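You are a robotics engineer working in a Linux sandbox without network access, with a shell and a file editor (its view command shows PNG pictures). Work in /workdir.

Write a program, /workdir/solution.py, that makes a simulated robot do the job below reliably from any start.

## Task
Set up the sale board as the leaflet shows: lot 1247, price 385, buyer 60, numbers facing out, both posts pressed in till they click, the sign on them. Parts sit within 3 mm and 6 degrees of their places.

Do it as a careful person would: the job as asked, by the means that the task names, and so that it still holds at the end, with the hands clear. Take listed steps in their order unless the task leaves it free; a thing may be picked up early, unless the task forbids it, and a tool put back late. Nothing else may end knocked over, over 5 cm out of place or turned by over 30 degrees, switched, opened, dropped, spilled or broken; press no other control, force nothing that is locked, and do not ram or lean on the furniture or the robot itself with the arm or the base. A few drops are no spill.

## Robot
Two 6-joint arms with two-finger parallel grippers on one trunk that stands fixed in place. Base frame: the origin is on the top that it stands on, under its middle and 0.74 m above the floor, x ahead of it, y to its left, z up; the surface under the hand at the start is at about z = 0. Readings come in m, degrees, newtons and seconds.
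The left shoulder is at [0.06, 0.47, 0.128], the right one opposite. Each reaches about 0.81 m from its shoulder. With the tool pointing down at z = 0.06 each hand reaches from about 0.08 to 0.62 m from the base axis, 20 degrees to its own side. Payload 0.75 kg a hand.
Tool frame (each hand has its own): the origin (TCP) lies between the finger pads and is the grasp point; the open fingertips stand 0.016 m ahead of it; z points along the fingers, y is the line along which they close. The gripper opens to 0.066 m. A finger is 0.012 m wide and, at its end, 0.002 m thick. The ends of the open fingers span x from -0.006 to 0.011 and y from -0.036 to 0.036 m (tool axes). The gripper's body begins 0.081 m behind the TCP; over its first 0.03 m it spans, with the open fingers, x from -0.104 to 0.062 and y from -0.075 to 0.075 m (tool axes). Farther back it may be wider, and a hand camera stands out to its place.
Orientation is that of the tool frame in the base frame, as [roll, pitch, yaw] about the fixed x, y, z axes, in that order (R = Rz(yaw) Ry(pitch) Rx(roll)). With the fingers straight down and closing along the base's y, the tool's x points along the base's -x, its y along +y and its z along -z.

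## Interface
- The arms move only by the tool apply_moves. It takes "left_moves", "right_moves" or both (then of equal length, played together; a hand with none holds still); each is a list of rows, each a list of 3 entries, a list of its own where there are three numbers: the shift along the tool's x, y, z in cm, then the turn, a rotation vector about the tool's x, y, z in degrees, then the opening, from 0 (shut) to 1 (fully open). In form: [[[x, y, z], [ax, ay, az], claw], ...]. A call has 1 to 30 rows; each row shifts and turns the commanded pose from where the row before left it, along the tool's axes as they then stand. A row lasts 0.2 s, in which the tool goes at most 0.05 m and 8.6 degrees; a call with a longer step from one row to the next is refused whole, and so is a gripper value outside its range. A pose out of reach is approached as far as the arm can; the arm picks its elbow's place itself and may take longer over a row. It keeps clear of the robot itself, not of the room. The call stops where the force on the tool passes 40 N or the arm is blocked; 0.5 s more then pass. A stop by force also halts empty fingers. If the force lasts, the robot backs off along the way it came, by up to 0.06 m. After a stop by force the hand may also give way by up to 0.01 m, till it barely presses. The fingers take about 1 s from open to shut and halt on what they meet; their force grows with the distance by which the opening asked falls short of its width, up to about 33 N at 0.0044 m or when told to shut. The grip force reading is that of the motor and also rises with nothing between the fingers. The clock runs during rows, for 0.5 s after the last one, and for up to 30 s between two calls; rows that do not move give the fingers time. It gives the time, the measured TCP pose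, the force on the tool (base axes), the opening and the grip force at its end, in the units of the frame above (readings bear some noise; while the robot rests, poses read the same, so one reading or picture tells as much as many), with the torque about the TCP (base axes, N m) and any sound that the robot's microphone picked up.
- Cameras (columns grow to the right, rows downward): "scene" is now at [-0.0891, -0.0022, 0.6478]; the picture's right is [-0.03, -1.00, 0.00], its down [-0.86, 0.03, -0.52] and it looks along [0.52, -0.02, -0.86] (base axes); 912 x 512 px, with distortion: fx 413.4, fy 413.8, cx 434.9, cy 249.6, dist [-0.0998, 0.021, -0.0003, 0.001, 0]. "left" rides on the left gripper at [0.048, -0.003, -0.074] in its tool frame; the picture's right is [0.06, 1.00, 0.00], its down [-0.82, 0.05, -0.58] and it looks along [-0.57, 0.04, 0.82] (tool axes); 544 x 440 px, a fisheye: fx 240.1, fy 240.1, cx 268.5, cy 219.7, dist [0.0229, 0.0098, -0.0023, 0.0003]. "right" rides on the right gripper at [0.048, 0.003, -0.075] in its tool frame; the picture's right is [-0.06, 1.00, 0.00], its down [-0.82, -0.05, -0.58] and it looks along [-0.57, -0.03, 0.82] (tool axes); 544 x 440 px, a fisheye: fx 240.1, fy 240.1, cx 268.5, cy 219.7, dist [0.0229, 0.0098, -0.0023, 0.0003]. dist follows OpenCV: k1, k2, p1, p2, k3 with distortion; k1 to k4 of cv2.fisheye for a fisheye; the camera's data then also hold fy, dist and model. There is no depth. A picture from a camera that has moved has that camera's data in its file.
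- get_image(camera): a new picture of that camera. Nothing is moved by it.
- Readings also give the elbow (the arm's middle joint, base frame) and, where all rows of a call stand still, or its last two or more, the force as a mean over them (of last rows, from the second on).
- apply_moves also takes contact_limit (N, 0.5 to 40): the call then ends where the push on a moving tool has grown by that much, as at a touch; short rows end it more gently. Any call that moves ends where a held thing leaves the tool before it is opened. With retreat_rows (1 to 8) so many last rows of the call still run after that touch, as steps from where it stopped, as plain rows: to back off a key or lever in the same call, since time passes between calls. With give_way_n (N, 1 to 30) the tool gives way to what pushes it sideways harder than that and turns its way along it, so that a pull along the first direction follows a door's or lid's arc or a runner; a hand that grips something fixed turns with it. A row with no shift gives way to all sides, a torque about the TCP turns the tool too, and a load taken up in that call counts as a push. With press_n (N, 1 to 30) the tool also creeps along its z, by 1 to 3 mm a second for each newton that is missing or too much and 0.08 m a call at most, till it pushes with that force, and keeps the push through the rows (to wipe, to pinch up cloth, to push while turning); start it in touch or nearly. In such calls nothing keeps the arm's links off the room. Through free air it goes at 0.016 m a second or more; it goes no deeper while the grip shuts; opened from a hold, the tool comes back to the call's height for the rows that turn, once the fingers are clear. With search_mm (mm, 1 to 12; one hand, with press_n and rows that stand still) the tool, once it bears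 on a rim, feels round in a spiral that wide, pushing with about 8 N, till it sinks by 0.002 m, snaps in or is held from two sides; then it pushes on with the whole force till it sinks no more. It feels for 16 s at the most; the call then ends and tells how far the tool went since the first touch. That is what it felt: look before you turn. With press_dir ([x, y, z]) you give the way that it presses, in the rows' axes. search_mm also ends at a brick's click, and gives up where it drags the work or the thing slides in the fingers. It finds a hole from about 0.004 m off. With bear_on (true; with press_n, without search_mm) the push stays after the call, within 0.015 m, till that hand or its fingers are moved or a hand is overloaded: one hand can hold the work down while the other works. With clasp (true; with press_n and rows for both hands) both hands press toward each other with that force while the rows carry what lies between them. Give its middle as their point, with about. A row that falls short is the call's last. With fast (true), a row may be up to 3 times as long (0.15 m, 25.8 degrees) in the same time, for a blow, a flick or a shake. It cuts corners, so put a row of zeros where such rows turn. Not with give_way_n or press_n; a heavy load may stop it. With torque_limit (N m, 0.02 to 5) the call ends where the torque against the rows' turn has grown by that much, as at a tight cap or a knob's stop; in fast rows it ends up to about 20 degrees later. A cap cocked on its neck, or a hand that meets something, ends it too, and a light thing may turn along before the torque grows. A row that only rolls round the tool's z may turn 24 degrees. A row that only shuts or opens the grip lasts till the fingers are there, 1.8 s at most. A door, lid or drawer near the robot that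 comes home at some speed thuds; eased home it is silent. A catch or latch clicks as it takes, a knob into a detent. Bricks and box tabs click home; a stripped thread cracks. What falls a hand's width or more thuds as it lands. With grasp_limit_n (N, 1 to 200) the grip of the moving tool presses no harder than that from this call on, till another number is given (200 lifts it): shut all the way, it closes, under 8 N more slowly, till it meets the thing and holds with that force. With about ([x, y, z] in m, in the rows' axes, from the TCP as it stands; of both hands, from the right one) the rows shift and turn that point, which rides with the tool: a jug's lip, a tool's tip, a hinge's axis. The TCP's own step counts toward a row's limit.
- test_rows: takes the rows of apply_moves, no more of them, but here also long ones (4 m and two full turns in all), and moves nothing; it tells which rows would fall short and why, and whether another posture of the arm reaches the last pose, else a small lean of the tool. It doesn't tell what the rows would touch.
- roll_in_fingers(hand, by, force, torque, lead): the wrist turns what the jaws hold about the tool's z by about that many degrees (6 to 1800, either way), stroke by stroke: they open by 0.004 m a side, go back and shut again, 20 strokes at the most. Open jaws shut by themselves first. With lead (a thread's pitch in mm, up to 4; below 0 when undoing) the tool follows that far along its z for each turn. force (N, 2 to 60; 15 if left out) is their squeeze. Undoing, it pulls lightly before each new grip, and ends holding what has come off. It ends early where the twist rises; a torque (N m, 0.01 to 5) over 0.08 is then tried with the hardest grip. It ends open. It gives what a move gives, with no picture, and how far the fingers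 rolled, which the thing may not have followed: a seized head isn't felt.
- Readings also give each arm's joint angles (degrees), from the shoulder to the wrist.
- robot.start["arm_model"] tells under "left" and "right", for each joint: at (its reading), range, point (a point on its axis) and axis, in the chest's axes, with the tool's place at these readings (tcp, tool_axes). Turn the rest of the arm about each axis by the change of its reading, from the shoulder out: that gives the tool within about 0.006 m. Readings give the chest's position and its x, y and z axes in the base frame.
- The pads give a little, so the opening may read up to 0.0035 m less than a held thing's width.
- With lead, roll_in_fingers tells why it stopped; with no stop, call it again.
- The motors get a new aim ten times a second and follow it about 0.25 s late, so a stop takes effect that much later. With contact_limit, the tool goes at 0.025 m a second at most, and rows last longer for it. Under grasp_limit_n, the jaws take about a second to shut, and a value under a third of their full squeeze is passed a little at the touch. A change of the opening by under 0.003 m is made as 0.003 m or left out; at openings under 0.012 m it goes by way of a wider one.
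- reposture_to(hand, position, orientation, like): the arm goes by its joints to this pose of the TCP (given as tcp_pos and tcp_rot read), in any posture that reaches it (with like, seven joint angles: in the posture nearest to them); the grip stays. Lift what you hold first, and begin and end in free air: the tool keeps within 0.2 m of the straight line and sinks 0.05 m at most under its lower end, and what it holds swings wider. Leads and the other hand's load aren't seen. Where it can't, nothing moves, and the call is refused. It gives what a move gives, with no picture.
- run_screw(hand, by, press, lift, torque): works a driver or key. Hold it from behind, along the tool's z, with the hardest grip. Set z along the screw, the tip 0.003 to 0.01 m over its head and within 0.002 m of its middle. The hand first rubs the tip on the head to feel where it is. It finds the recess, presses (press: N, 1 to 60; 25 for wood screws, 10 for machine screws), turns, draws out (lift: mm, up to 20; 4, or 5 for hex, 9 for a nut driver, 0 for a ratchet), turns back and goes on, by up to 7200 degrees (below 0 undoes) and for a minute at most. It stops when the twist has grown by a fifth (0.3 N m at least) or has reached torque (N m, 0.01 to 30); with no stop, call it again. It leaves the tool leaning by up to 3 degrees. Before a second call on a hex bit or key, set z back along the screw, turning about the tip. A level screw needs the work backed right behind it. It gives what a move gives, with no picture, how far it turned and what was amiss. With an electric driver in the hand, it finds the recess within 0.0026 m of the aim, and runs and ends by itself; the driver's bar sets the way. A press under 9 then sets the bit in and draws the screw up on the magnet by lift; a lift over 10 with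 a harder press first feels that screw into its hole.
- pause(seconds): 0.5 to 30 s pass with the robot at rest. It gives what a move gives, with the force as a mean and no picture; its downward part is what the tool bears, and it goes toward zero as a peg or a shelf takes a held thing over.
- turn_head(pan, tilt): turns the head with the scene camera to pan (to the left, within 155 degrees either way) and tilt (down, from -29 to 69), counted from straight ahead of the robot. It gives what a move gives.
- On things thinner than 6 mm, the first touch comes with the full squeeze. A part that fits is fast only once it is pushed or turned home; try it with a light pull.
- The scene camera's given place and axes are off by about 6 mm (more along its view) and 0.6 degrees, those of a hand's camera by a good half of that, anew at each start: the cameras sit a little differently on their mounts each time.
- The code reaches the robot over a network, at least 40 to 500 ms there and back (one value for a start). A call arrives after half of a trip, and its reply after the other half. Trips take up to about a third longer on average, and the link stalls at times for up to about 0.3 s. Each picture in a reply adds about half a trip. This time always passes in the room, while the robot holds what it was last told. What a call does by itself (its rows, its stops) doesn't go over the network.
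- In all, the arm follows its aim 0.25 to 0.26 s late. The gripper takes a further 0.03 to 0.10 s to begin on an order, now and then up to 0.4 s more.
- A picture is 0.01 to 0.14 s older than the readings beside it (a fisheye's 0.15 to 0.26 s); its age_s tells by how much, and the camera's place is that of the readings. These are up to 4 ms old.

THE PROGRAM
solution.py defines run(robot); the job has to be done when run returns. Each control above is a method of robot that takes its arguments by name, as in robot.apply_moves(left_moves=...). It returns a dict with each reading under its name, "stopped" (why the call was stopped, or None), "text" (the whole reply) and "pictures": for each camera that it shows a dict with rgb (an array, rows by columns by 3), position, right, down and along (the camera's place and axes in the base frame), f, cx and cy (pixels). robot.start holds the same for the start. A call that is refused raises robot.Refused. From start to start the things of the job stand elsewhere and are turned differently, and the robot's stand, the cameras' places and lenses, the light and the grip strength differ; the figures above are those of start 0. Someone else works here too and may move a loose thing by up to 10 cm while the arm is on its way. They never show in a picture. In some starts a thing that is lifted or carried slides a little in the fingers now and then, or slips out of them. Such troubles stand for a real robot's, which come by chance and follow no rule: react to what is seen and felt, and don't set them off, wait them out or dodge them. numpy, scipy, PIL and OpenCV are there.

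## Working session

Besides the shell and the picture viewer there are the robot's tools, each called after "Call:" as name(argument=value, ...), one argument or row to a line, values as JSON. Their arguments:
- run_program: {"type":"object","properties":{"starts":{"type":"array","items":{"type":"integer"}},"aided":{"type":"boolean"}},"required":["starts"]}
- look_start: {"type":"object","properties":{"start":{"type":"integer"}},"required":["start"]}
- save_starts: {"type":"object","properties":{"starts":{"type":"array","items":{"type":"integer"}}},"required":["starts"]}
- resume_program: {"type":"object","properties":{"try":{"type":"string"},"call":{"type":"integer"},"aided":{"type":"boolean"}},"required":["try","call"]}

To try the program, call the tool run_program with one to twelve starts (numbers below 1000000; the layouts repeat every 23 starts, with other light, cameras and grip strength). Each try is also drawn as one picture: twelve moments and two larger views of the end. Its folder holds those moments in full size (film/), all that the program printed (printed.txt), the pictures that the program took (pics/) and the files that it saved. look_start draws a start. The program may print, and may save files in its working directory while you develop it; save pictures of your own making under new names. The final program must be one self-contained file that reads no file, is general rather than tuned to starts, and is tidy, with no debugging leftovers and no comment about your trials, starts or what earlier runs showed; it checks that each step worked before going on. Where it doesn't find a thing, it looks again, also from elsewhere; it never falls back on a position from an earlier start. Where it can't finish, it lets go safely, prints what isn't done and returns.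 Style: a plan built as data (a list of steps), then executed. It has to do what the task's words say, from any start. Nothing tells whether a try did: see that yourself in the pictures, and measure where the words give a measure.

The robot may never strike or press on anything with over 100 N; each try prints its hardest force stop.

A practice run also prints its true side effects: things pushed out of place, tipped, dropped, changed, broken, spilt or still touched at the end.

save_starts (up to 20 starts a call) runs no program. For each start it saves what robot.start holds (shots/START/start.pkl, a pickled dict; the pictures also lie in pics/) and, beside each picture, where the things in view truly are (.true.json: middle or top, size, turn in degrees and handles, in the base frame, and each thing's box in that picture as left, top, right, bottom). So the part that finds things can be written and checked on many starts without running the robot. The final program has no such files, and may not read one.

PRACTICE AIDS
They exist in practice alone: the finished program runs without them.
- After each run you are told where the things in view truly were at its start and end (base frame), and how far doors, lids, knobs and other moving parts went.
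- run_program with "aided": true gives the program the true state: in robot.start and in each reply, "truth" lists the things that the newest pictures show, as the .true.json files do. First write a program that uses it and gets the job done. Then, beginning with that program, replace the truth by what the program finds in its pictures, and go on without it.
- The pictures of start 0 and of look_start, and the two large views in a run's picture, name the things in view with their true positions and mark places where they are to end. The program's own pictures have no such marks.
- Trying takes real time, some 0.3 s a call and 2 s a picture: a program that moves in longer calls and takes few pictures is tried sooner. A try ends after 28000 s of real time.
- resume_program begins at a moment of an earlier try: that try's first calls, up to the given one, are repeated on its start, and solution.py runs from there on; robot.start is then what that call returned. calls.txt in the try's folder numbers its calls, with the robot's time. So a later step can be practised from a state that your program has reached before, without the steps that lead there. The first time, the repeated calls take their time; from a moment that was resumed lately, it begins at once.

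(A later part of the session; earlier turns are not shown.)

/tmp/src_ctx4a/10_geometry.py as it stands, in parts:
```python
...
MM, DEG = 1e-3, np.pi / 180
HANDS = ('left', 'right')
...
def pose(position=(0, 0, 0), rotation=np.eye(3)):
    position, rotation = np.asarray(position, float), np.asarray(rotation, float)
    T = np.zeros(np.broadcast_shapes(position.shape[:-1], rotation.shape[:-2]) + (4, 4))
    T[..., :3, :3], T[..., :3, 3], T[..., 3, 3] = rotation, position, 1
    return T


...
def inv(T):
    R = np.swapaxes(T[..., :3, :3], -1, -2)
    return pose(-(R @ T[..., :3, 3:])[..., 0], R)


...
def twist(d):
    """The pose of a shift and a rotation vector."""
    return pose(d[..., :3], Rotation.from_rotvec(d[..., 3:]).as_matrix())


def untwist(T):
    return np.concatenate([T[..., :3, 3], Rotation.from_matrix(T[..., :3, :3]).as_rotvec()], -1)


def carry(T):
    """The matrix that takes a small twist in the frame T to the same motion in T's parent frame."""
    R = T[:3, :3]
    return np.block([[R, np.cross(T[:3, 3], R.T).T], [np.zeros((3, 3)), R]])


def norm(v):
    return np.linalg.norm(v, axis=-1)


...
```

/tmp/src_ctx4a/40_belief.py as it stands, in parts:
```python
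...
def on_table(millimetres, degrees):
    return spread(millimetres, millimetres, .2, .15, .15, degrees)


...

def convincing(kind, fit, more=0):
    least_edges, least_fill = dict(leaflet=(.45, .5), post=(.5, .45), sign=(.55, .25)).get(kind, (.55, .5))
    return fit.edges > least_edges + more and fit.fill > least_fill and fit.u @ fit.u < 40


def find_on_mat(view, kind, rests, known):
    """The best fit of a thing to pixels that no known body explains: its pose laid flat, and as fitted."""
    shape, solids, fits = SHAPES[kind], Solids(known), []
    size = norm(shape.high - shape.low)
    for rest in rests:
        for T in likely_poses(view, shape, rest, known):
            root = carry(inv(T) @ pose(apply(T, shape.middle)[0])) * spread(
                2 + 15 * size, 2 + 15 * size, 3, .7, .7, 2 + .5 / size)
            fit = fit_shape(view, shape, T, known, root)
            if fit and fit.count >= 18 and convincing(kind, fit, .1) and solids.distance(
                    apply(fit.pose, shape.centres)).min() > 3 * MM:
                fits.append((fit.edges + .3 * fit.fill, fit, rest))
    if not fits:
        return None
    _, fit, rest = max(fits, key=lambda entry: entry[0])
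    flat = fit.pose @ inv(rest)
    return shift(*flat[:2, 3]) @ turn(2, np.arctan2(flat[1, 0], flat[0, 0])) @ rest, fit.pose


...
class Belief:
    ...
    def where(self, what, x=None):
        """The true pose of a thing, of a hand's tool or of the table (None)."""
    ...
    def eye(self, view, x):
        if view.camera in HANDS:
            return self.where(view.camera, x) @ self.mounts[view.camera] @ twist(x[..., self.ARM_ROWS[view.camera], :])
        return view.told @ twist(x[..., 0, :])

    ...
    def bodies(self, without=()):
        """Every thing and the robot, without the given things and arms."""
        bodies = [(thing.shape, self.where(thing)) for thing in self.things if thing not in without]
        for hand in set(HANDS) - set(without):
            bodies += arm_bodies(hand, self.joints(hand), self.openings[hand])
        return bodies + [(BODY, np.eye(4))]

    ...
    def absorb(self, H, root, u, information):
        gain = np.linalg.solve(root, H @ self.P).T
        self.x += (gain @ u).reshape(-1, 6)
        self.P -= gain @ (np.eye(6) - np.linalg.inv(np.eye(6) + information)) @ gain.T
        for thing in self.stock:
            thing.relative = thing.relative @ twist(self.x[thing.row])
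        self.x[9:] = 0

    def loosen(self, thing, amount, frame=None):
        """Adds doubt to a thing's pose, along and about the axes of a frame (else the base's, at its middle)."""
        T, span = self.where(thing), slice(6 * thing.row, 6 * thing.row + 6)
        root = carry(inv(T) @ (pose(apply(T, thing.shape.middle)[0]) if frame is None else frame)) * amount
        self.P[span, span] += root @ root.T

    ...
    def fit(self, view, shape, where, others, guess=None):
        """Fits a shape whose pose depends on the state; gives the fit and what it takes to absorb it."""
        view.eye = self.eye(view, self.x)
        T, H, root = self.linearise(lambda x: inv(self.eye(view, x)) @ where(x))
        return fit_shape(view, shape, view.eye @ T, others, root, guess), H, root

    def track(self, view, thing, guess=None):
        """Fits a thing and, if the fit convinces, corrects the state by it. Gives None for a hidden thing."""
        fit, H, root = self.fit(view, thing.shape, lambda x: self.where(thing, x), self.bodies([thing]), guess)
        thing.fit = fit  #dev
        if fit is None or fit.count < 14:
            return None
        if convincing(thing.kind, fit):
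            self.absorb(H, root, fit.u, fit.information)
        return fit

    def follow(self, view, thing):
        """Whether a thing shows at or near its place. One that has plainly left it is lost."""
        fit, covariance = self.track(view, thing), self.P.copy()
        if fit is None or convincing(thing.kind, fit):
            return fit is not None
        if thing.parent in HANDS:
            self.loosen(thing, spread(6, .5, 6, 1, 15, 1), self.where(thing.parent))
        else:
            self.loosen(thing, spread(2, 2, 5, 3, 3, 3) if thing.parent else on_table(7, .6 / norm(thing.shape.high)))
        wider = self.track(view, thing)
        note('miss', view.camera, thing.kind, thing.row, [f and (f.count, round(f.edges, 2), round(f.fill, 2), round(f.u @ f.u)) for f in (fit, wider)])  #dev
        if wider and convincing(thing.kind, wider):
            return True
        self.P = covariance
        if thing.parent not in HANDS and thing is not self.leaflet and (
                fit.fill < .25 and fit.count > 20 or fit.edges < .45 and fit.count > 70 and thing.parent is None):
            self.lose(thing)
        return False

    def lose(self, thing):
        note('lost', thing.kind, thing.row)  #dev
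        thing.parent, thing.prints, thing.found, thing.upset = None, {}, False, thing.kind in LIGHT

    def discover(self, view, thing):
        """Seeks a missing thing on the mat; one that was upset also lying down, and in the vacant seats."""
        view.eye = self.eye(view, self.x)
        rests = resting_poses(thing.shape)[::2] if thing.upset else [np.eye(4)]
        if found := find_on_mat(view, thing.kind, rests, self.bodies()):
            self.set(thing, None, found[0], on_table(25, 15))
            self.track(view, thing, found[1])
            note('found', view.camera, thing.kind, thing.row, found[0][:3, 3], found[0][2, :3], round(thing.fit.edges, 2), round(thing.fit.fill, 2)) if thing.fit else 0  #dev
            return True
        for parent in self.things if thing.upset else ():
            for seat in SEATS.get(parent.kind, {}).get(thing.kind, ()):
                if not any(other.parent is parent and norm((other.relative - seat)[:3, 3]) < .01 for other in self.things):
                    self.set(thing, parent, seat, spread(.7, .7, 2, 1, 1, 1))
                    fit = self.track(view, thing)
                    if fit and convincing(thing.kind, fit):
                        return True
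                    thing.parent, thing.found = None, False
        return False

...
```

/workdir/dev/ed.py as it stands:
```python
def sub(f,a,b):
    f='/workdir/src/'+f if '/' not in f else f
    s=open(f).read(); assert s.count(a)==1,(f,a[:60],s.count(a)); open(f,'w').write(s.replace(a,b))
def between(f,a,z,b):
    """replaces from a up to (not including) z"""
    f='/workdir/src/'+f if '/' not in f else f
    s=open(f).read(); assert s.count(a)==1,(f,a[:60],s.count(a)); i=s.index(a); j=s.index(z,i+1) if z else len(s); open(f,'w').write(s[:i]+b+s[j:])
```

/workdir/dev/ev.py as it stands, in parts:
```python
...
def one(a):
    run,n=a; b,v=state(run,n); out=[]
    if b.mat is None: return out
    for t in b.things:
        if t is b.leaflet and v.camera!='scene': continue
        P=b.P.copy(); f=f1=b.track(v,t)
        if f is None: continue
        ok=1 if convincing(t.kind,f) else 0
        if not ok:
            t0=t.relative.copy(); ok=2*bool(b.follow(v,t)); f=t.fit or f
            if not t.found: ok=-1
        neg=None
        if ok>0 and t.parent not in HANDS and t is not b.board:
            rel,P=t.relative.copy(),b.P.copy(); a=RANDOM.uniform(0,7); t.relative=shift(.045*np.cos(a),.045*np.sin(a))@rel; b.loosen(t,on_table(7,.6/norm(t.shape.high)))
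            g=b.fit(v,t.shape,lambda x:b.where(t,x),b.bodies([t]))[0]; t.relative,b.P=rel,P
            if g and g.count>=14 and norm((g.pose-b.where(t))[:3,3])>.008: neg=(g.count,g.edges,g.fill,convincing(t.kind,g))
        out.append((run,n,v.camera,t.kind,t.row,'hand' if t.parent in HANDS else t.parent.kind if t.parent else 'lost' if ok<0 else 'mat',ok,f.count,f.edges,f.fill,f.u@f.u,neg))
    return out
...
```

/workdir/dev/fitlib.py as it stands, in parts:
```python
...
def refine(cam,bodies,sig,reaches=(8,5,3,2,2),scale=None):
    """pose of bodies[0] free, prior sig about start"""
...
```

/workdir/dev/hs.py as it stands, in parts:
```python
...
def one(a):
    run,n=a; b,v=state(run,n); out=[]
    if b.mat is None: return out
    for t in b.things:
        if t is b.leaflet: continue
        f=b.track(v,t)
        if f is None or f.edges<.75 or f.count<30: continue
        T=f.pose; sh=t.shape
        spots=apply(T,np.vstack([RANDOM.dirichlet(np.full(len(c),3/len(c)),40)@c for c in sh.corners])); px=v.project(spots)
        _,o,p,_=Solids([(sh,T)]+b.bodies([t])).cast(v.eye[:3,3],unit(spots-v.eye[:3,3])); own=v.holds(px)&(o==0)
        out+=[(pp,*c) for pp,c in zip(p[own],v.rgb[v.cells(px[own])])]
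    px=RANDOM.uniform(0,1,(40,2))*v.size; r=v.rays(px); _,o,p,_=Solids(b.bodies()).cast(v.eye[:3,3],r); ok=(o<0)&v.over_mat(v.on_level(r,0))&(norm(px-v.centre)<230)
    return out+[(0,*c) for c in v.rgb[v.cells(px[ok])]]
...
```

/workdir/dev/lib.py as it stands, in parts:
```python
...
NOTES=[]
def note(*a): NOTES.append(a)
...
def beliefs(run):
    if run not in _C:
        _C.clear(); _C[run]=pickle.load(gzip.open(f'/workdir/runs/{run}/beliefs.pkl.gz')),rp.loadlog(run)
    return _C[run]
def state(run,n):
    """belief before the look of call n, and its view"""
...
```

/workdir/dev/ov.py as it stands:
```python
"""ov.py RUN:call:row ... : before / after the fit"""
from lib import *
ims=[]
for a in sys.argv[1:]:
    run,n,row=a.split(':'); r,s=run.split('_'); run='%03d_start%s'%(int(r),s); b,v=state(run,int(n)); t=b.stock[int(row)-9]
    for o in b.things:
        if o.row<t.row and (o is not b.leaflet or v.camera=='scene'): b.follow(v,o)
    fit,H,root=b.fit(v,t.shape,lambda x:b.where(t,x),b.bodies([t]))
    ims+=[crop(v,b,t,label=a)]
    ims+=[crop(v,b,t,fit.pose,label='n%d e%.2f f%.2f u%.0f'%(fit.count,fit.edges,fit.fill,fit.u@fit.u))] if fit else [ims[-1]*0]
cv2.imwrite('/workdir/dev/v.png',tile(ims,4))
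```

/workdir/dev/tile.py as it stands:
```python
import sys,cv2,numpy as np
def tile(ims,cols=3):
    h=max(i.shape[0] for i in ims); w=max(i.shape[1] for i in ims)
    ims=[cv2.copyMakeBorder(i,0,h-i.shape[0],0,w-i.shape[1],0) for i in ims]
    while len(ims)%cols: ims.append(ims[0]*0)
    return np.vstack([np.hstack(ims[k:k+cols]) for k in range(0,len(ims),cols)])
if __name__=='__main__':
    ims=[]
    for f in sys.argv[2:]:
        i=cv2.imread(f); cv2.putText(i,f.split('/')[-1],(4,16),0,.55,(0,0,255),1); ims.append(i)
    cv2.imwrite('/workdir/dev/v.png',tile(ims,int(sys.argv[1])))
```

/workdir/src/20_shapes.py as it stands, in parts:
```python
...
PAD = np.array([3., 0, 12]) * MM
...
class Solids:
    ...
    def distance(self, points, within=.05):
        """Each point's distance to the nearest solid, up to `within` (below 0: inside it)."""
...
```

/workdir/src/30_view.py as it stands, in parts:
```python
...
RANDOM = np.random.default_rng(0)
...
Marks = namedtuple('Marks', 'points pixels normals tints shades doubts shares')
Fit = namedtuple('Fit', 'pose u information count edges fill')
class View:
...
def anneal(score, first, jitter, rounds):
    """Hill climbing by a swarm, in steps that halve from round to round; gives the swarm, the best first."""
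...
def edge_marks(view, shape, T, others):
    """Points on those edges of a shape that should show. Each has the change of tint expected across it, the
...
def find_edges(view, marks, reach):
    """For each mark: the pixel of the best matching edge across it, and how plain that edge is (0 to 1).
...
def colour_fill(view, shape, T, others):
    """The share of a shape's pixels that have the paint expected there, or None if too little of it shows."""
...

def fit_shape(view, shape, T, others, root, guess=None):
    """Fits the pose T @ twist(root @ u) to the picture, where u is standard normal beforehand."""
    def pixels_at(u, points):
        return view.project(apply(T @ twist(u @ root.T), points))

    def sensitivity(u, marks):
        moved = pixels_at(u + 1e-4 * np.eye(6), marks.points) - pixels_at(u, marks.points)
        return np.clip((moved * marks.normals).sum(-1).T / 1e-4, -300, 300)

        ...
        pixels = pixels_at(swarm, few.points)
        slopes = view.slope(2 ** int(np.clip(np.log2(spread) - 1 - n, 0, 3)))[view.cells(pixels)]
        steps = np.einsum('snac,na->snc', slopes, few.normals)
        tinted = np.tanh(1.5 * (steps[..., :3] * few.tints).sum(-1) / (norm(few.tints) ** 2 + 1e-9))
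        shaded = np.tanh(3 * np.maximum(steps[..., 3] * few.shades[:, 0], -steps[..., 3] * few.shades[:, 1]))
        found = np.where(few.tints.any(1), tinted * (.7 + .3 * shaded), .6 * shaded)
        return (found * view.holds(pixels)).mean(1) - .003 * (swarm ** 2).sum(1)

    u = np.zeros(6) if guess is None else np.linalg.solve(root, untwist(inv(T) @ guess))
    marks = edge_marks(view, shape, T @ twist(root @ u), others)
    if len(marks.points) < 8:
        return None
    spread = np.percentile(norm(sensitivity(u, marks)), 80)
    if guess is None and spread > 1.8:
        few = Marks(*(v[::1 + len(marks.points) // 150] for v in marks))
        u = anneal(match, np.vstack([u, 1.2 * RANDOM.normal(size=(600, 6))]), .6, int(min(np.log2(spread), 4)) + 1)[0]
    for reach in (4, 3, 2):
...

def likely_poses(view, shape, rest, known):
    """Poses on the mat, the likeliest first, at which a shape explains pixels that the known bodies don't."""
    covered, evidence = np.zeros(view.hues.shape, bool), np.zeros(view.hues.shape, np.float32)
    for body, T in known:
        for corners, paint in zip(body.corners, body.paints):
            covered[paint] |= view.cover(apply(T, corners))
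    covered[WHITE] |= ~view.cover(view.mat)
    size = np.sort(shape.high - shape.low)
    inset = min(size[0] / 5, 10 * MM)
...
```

View /workdir/dev/v.png

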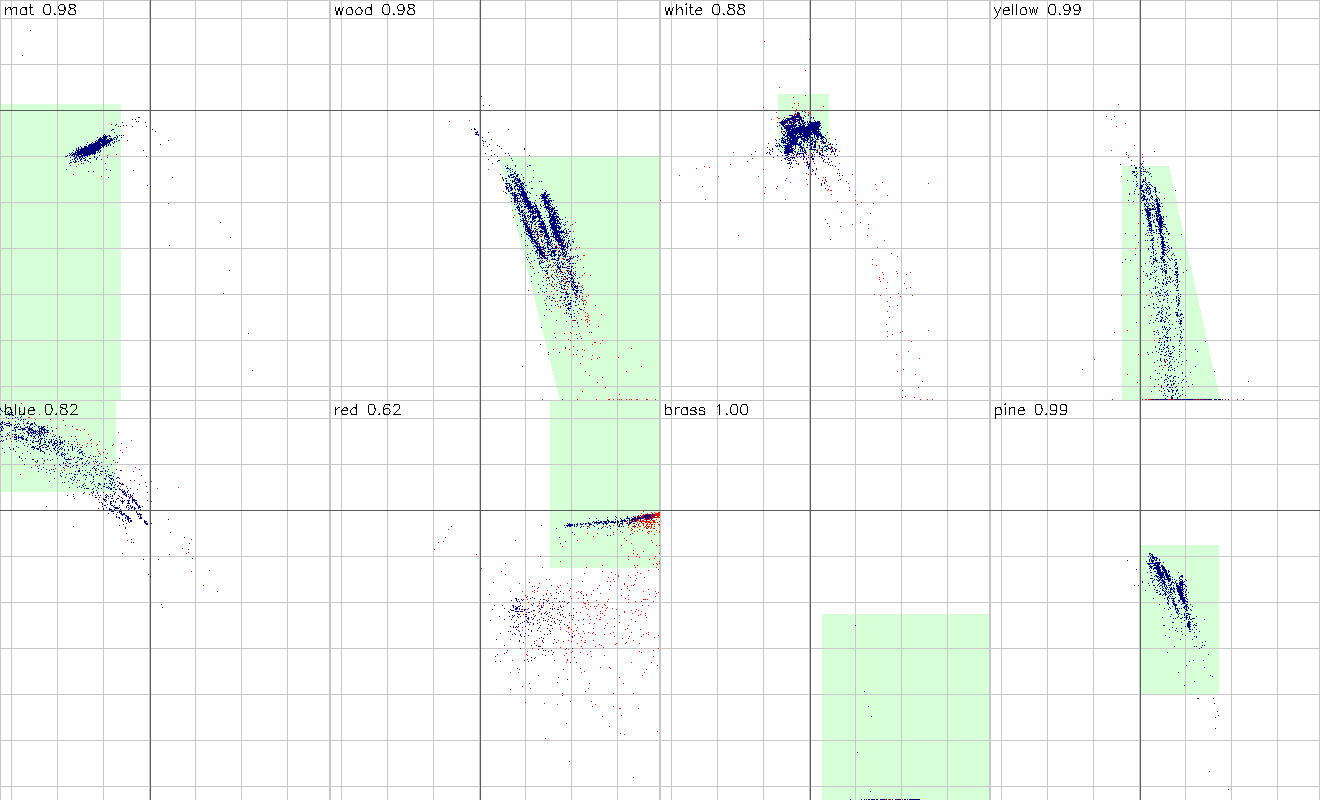

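```bash
cd /workdir/dev && python - <<'E'
from ed import *
f='40_belief.py'
between(f,"def convincing(","def find_on_mat",'''def convincing(kind, fit, more=0):
    """Whether a fit is good enough; very plain edges make up for an odd colour, unless more is asked."""
    least_edges, least_fill = dict(leaflet=(.45, .5), post=(.5, .45), sign=(.55, .25)).get(kind, (.55, .5))
    painted = fit.fill > (least_fill / 3 if fit.edges > .8 and not more else least_fill)
    return painted and fit.edges > least_edges + more and fit.u @ fit.u < 40


''')
sub(f,'''        if thing.parent not in HANDS and thing is not self.leaflet and (
                fit.fill < .25 and fit.count > 20 or fit.edges < .45 and fit.count > 70 and thing.parent is None):
            self.lose(thing)
''','''        gone = fit.fill < .25 and fit.count > 20 or fit.count > 50 and thing.parent is None
        if gone and fit.edges < .45 and thing.parent not in HANDS and thing is not self.leaflet:
            self.lose(thing)
''')
E
cat > a3.py <<'E'
from lib import *
for run in ('014_start3','014_start7'):
  for n in beliefs(run)[0]:
    b,v=state(run,n); t=[t for t in b.things if t.parent in HANDS]
    if not t or v.camera!=t[0].parent: continue
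    t=t[0]; R0=t.relative.copy(); fit,H,root=b.fit(v,t.shape,lambda x:b.where(t,x),b.bodies([t]))
    T0=b.where(t); b.follow(v,t); F=inv(b.where(t.parent)@pose(PAD))
    G=inv(pose(PAD))@R0; C=carry(G)@root
    print(run[-1],n,t.kind,'e %.2f %.2f'%(fit.edges,t.fit.edges),'moved',untwist(inv(pose(PAD))@t.relative@inv(R0)@pose(PAD))*np.repeat([1000,1/DEG],3),'sd',np.sqrt((C**2).sum(1))*np.repeat([1000,1/DEG],3), 'mount',b.x[b.ARM_ROWS[t.parent]][:3]*1000)
E
python a3.py | awk 'NR<=30'
```

```text
3 20 white e 0.87 0.85 moved [ 0.46  0.01  0.41 -0.02 -0.01  0.76] sd [1.79 0.4  1.75 0.47 2.5  3.73] mount [4.18 4.07 0.25]
3 22 white e 0.84 0.84 moved [-0.01  0.    0.11  0.    0.13  0.02] sd [0.43 0.24 0.77 0.45 2.38 1.02] mount [4.34 4.1  0.25]
3 24 white e 0.85 0.85 moved [ 0.02 -0.    0.02 -0.    0.11  0.03] sd [0.35 0.21 0.63 0.45 2.34 0.8 ] mount [4.36 4.09 0.25]
3 42 white e 0.90 0.90 moved [ 0.12  0.29 -0.15 -0.02 -0.09  0.28] sd [1.29 0.46 1.26 0.48 1.81 0.71] mount [ 0.96 -0.12 -2.18]
3 44 white e 0.97 0.97 moved [ 0.06  0.07 -0.25 -0.19  0.01  0.09] sd [0.32 0.24 0.65 0.45 0.39 0.59] mount [ 0.58  0.12 -2.28]
3 46 white e 0.93 0.93 moved [ 0.01  0.03 -0.04 -0.15  0.02  0.06] sd [0.24 0.2  0.56 0.45 0.27 0.52] mount [ 0.54  0.15 -2.29]
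3 48 white e 0.95 0.95 moved [ 0.03  0.03 -0.12 -0.15  0.01  0.02] sd [0.21 0.18 0.49 0.45 0.22 0.46] mount [ 0.53  0.18 -2.33]
3 63 white e 1.00 1.00 moved [-0.07  0.06  0.3   0.03  0.11 -0.06] sd [1.51 0.36 1.51 0.46 2.14 2.26] mount [4.59 4.16 0.4 ]
3 65 white e 1.00 1.00 moved [ 0.02  0.01  0.05  0.01  0.12 -0.06] sd [0.58 0.19 0.6  0.45 2.01 0.87] mount [4.57 4.14 0.41]
3 79 white e 0.87 0.87 moved [-0.02  0.02 -0.2  -0.04  0.29 -0.03] sd [1.29 0.35 1.29 0.45 1.81 0.7 ] mount [4.56 4.11 0.48]
3 81 white e 0.82 0.82 moved [-0.01  0.    0.01 -0.01  0.04 -0.01] sd [0.63 0.22 0.73 0.44 0.92 0.56] mount [4.57 4.04 0.73]
3 96 white e 0.97 0.97 moved [-0.27 -0.    0.35  0.04  0.21  0.02] sd [1.28 0.35 1.28 0.45 1.81 0.7 ] mount [4.59 4.04 0.85]
3 98 white e 0.97 0.97 moved [-0.06  0.01  0.17 -0.03  0.11 -0.  ] sd [0.29 0.23 0.6  0.44 0.39 0.59] mount [4.6  4.04 0.88]
3 100 white e 0.97 0.97 moved [-0.08 -0.01  0.13  0.01 -0.02  0.04] sd [0.23 0.2  0.55 0.43 0.28 0.52] mount [4.58 4.04 0.88]
3 115 yellow e 0.91 0.91 moved [-0.36  0.06 -0.85  0.07  0.85 -0.37] sd [1.28 0.34 1.28 0.45 1.81 0.69] mount [4.58 4.01 1.08]
3 117 yellow e 0.65 0.65 moved [ 0.21  0.03 -0.26  0.04  0.07 -0.23] sd [0.46 0.21 0.62 0.43 0.85 0.6 ] mount [4.54 4.   1.17]
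3 132 yellow e 0.85 0.85 moved [ 0.55  0.13  0.22 -0.14  0.04  0.13] sd [1.3  0.4  1.3  0.46 1.82 0.7 ] mount [ 0.29  0.33 -2.92]
3 134 yellow e 0.87 0.87 moved [-0.    0.03 -0.04 -0.12 -0.01  0.04] sd [0.3  0.24 0.58 0.45 0.37 0.59] mount [ 0.27  0.36 -2.91]
3 149 yellow e 0.83 0.82 moved [-0.29  0.06  0.24 -0.06 -0.    0.  ] sd [1.29 0.34 1.3  0.45 1.81 0.69] mount [4.53 3.98 1.22]
3 153 yellow e 0.78 0.78 moved [ 0.49  0.04 -0.34  0.04  1.82 -0.04] sd [1.4  0.35 1.35 0.48 1.9  0.72] mount [4.54 3.99 1.22]
3 157 yellow e 0.84 0.84 moved [-0.34  0.06 -0.03 -0.01 -0.11 -0.02] sd [1.46 0.37 1.4  0.52 1.92 0.75] mount [4.55 4.   1.22]
3 161 yellow e 0.83 0.81 moved [-0.17  0.03 -0.16  0.04 -0.1  -0.03] sd [1.49 0.38 1.43 0.54 1.92 0.77] mount [4.56 4.01 1.21]
3 165 yellow e 0.75 0.74 moved [-0.13  0.   -0.55  0.13  0.3  -0.1 ] sd [1.49 0.4  1.39 0.51 1.85 0.78] mount [4.58 4.01 1.21]
3 169 yellow e 0.76 0.76 moved [-0.18 -0.03 -0.83  0.18  0.36 -0.12] sd [1.5  0.41 1.4  0.5  1.86 0.79] mount [4.59 4.01 1.2 ]
3 173 yellow e 0.77 0.77 moved [ 0.09 -0.05 -0.96  0.17  0.55 -0.13] sd [1.51 0.43 1.39 0.49 1.88 0.8 ] mount [4.6  4.01 1.19]
3 177 yellow e 0.77 0.77 moved [ 0.02 -0.11 -0.49  0.22  0.51 -0.21] sd [1.51 0.44 1.39 0.48 1.89 0.81] mount [4.6  4.02 1.17]
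7 26 white e 0.87 0.87 moved [-0.7   0.02  1.52 -0.01 -0.5   0.05] sd [1.29 0.35 1.28 0.48 1.81 0.71] mount [ 1.89 -0.05  1.89]
7 28 white e 0.82 0.82 moved [-0.23  0.02  0.56 -0.01  0.05 -0.01] sd [0.37 0.25 0.76 0.45 0.44 0.61] mount [ 2.11 -0.12  1.92]
7 30 white e 0.85 0.85 moved [-0.14  0.03  0.32 -0.01  0.04 -0.04] sd [0.28 0.22 0.57 0.44 0.32 0.56] mount [ 2.12 -0.14  1.91]
7 32 white e 0.85 0.85 moved [-0.1   0.02  0.23 -0.    0.04 -0.04] sd [0.24 0.2  0.48 0.44 0.26 0.52] mount [ 2.12 -0.17  1.91]
```

```bash
cd /workdir/dev && python a3.py | awk 'NR>30' | cut -c1-125 | awk '$5<0.7 || NR%6==0'; python ov.py 14_3:117:20 14_3:165:19 14_7:47:16 14_7:119:21
```

```text
7 47 white e 0.32 0.71 moved [ 0.91 -0.18  8.19 -0.04 -0.57  0.04] sd [1.29 0.36 1.28 0.46 1.81 0.69] mount [-2.64  1.34  2.0
7 51 white e 0.25 0.76 moved [ 0.83 -0.2   8.25 -0.02 -0.48  0.11] sd [1.66 0.37 1.62 0.5  2.35 0.76] mount [-2.74  1.21  2.1
7 55 white e 0.26 0.80 moved [ 0.83 -0.18  8.28 -0.07 -0.51  0.08] sd [1.96 0.39 1.91 0.54 2.79 0.81] mount [-2.76  1.19  2.1
7 81 white e 0.50 0.81 moved [-0.9  -0.02  4.59  0.01  1.13 -0.28] sd [1.77 0.36 1.75 0.45 2.5  3.73] mount [-2.5   1.12  2.3
7 123 yellow e 0.61 0.62 moved [ 0.13  0.04  1.42 -0.04 -1.88  0.04] sd [1.66 0.37 1.61 0.49 2.35 0.76] mount [ 1.98 -0.41  1
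7 127 yellow e 0.77 0.77 moved [ 0.09  0.07  2.98 -0.05 -0.5  -0.01] sd [1.96 0.38 1.9  0.53 2.79 0.82] mount [ 2.   -0.44  1
7 131 yellow e 0.11 0.97 moved [-2.12  0.14  8.62 -0.43 -2.32 -0.14] sd [2.22 0.4  2.15 0.57 3.17 0.87] mount [ 2.01 -0.47  1
7 135 yellow e 0.38 0.71 moved [-0.52 -0.03  6.   -0.1  -1.31  0.11] sd [2.46 0.41 2.37 0.6  3.5  0.92] mount [ 2.01 -0.49  1
7 143 yellow e 0.31 0.97 moved [-3.14  0.01 12.82  0.13  0.16  0.2 ] sd [2.87 0.44 2.76 0.67 4.1  1.02] mount [ 2.   -0.52  1
7 147 yellow e 0.13 0.97 moved [-3.55 -0.07 12.91  0.37  0.3   0.3 ] sd [3.06 0.45 2.94 0.7  4.36 1.06] mount [ 2.   -0.53  1
```

View /workdir/dev/v.png

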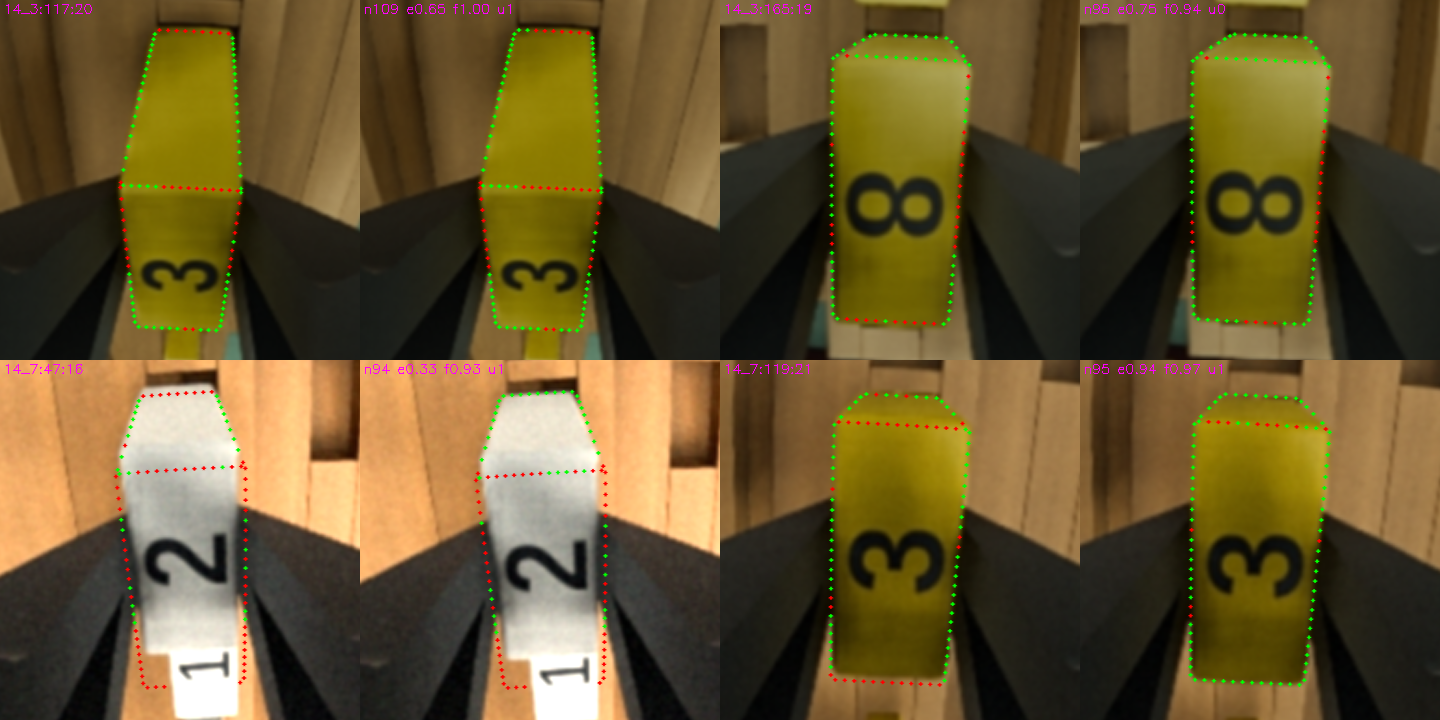

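```bash
cd /workdir/dev
python - <<'E'
from ed import *
f='30_view.py'
between(f,"    u = np.zeros(6) if guess","def likely_poses",'''    def refine(u):
        for reach in (4, 3, 2):
            marks = edge_marks(view, shape, T @ twist(root @ u), others)
            if len(marks.points) < 8:
                return None
            found, plain = find_edges(view, marks, reach)
            misses, J, step = ((marks.pixels - found) * marks.normals).sum(1), sensitivity(u, marks), np.zeros(6)
            for _ in range(6):
                weights = plain / marks.doubts / (1 + ((misses + J @ step) / (.4 * reach)) ** 2) ** 2
                information = J.T * weights @ J
                step = -np.linalg.solve(information + np.eye(6), J.T * weights @ misses + u)
            u = u + step
        fitted = T @ twist(root @ u)
        close = 1 + .25 * MM * view.focal[0] / norm(fitted[:3, 3] - view.eye[:3, 3])
        met = (plain > .15) & (abs(misses + J @ step) < close)
        edges = ((met @ marks.shares + 3 * met.mean()) / (marks.shares.sum(0) + 3)).min()
        fill = colour_fill(view, shape, fitted, others)
        return None if fill is None else Fit(fitted, u, information, len(met), edges, fill)

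    if guess is not None:
        return refine(np.linalg.solve(root, untwist(inv(T) @ guess)))
    marks = edge_marks(view, shape, T, others)
    if len(marks.points) < 8:
        return None
    few = Marks(*(v[::1 + len(marks.points) // 150] for v in marks))
    spread, best = np.percentile(norm(sensitivity(np.zeros(6), few)), 80), refine(np.zeros(6))
    for _ in range(tries if spread > 1.2 else 0):
        if best and best.edges > .9:
            break
        swarm = anneal(match, 1.2 * RANDOM.normal(size=(600, 6)), .6, int(min(np.log2(spread), 4)) + 1)
        best = max(best, refine(swarm[0]), key=merit)
    return best


''')
sub(f,'''def fit_shape(view, shape, T, others, root, guess=None):''','''def merit(fit):
    return fit.edges + .2 * fit.fill - .004 * fit.u @ fit.u - 2 / fit.count if fit else -np.inf


def fit_shape(view, shape, T, others, root, guess=None, tries=3):''')
f='40_belief.py'
sub(f,"            fit = fit_shape(view, shape, T, known, root)\n","            fit = fit_shape(view, shape, T, known, root, tries=1)\n")
between(f,"    def track(self","    def lose(",'''    def sight(self, view, thing, guess=None):
        """Like fit, for a thing; the fit is None if the thing is hidden."""
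        fit, H, root = self.fit(view, thing.shape, lambda x: self.where(thing, x), self.bodies([thing]), guess)
        thing.fit = fit  #dev
        return fit if fit and fit.count >= 14 else None, H, root

    def track(self, view, thing, guess=None):
        """Whether a thing shows at its place; if so, the state is corrected by it."""
        fit, H, root = self.sight(view, thing, guess)
        if convincing(thing.kind, fit):
            self.absorb(H, root, fit.u, fit.information)
        return convincing(thing.kind, fit)

    def follow(self, view, thing):
        """Like track, but the thing may have slid or been nudged. One that has plainly left its place is lost."""
        fit, H, root = self.sight(view, thing)
        if fit is None:
            return False
        if not convincing(thing.kind, fit) or fit.edges < .8 and fit.count > 40:
            covariance = self.P.copy()
            if thing.parent in HANDS:
                self.loosen(thing, spread(6, .5, 9, 1, 15, 1), self.where(thing.parent) @ pose(PAD))
            else:
                self.loosen(thing, spread(2, 2, 5, 3, 3, 3) if thing.parent else on_table(7, .6 / norm(thing.shape.high)))
            wider = self.sight(view, thing)
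            note('miss', view.camera, thing.kind, thing.row, [f and (f.count, round(f.edges, 2), round(f.fill, 2), round(f.u @ f.u)) for f in (fit, wider[0])]) if not convincing(thing.kind, fit) or merit(wider[0]) > merit(fit) + .1 else 0  #dev
            if convincing(thing.kind, wider[0]) and merit(wider[0]) > merit(fit) + .1 * convincing(thing.kind, fit):
                fit, H, root = wider
            else:
                self.P = covariance
        thing.fit = fit  #dev
        if convincing(thing.kind, fit):
            self.absorb(H, root, fit.u, fit.information)
            return True
        gone = fit.fill < .25 and fit.count > 20 or fit.count > 50 and thing.parent is None
        if gone and fit.edges < .45 and thing.parent not in HANDS and thing is not self.leaflet:
            self.lose(thing)
        return False

''')
sub(f,'''                    fit = self.track(view, thing)
                    if fit and convincing(thing.kind, fit):
''','''                    if self.track(view, thing):
''')
sub(f,'''    least_edges, least_fill = dict(''','''    if fit is None:
        return False
    least_edges, least_fill = dict(''')
sub(f,"            if fit and fit.count >= 18 and convincing(kind, fit, .1) and solids.distance(","            if convincing(kind, fit, .1) and fit.count >= 18 and solids.distance(")
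sub('/workdir/dev/ev.py','''        P=b.P.copy(); f=f1=b.track(v,t)
        if f is None: continue
        ok=1 if convincing(t.kind,f) else 0
        if not ok:
            t0=t.relative.copy(); ok=2*bool(b.follow(v,t)); f=t.fit or f
            if not t.found: ok=-1
''','''        NOTES.clear(); t.fit=None; ok=int(b.follow(v,t)); f=t.fit
        if f is None or f.count<14: continue
        if ok and NOTES: ok=2
        if not t.found: ok=-1
''')
sub('/workdir/dev/hs.py',"f=b.track(v,t)\n","b.track(v,t); f=t.fit\n")
E
export OMP_NUM_THREADS=1 OPENBLAS_NUM_THREADS=1; python ev.py new 14_0 14_3 14_7 | grep -v 'scene.*fail  0'; python a3.py | cut -c1-75 | awk '$5<0.8'
```

```text
78 s
blue    mat          n  47 wider  0 fail  0 edges [0.72 0.87 0.96] fill [0.6  0.67 0.79] neg 1/34 [0.17 0.48]
board   lost   scene n   1 wider  0 fail  1 edges [0.04 0.04 0.04] fill [0.25 0.25 0.25] neg 0/0 
board   mat          n  96 wider  1 fail  0 edges [0.85 0.94 0.99] fill [0.75 0.88 0.97] neg 0/0 
holder  mat          n  23 wider  0 fail  0 edges [0.84 0.85 0.95] fill [0.94 0.96 0.98] neg 1/16 [0.28 0.5 ]
post    holder       n  17 wider  0 fail  0 edges [0.59 0.67 0.86] fill [0.62 0.82 0.98] neg 5/12 [0.48 0.87]
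sign    mat          n  35 wider  0 fail  0 edges [0.81 0.89 1.  ] fill [0.33 0.36 0.61] neg 11/29 [0.45 1.  ]
white   board        n  75 wider  2 fail  1 edges [0.84 0.9  1.  ] fill [0.19 0.3  0.88] neg 6/54 [0.25 1.  ]
white   hand         n  27 wider  4 fail  0 edges [0.77 0.82 0.9 ] fill [0.86 0.88 0.92] neg 0/0 
white   lost   scene n   1 wider  0 fail  1 edges [0.33 0.33 0.33] fill [0.19 0.19 0.19] neg 0/0 
white   mat          n 148 wider  5 fail  0 edges [0.81 0.87 0.96] fill [0.44 0.58 0.91] neg 3/127 [0.13 0.49]
yellow  board        n   9 wider  1 fail  0 edges [0.93 0.98 1.  ] fill [0.95 0.96 0.99] neg 0/9 [0.02 0.15]
yellow  hand         n  20 wider  7 fail  0 edges [0.75 0.77 0.86] fill [0.93 0.95 0.97] neg 0/0 
yellow  mat          n 128 wider  5 fail  0 edges [0.63 0.84 0.96] fill [0.78 0.96 0.99] neg 4/88 [0.22 0.53]
3 117 yellow e 0.65 0.93 moved [ 0.86  0.09 -1.64  0.1   2.78 -0.44] sd [0.
3 165 yellow e 0.75 0.75 moved [-0.13  0.   -0.54  0.12  0.31 -0.09] sd [1.
3 169 yellow e 0.76 0.76 moved [-0.18 -0.04 -0.81  0.17  0.36 -0.13] sd [1.
3 173 yellow e 0.77 0.77 moved [ 0.08 -0.06 -0.95  0.17  0.56 -0.14] sd [1.
3 177 yellow e 0.76 0.77 moved [ 0.04 -0.1  -0.54  0.22  0.5  -0.19] sd [1.
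7 47 white e 0.32 0.76 moved [ 0.85 -0.17  8.31 -0.06 -0.5   0.04] sd [1.29
7 51 white e 0.33 0.78 moved [ 0.8  -0.2   8.31 -0.05 -0.44  0.12] sd [1.66
7 55 white e 0.34 0.81 moved [ 0.77 -0.19  8.37 -0.12 -0.42  0.12] sd [1.96
7 81 white e 0.50 0.91 moved [-0.81 -0.01  4.73 -0.01  1.68 -0.27] sd [1.77
7 123 yellow e 0.62 1.00 moved [-0.57  0.11  4.17 -0.11 -1.78 -0.02] sd [1.
7 127 yellow e 0.77 0.97 moved [-1.3   0.06  4.71 -0.   -1.32 -0.1 ] sd [1.
7 131 yellow e 0.30 0.97 moved [-2.21  0.12  8.77 -0.36 -2.27 -0.15] sd [2.
7 135 yellow e 0.40 0.97 moved [-2.66  0.08  8.87 -0.28 -2.21 -0.08] sd [2.
7 143 yellow e 0.27 0.97 moved [-3.21  0.01 12.85  0.12  0.23  0.17] sd [2.
7 147 yellow e 0.20 1.00 moved [-3.63 -0.1  13.04  0.53  0.31  0.35] sd [3.
```

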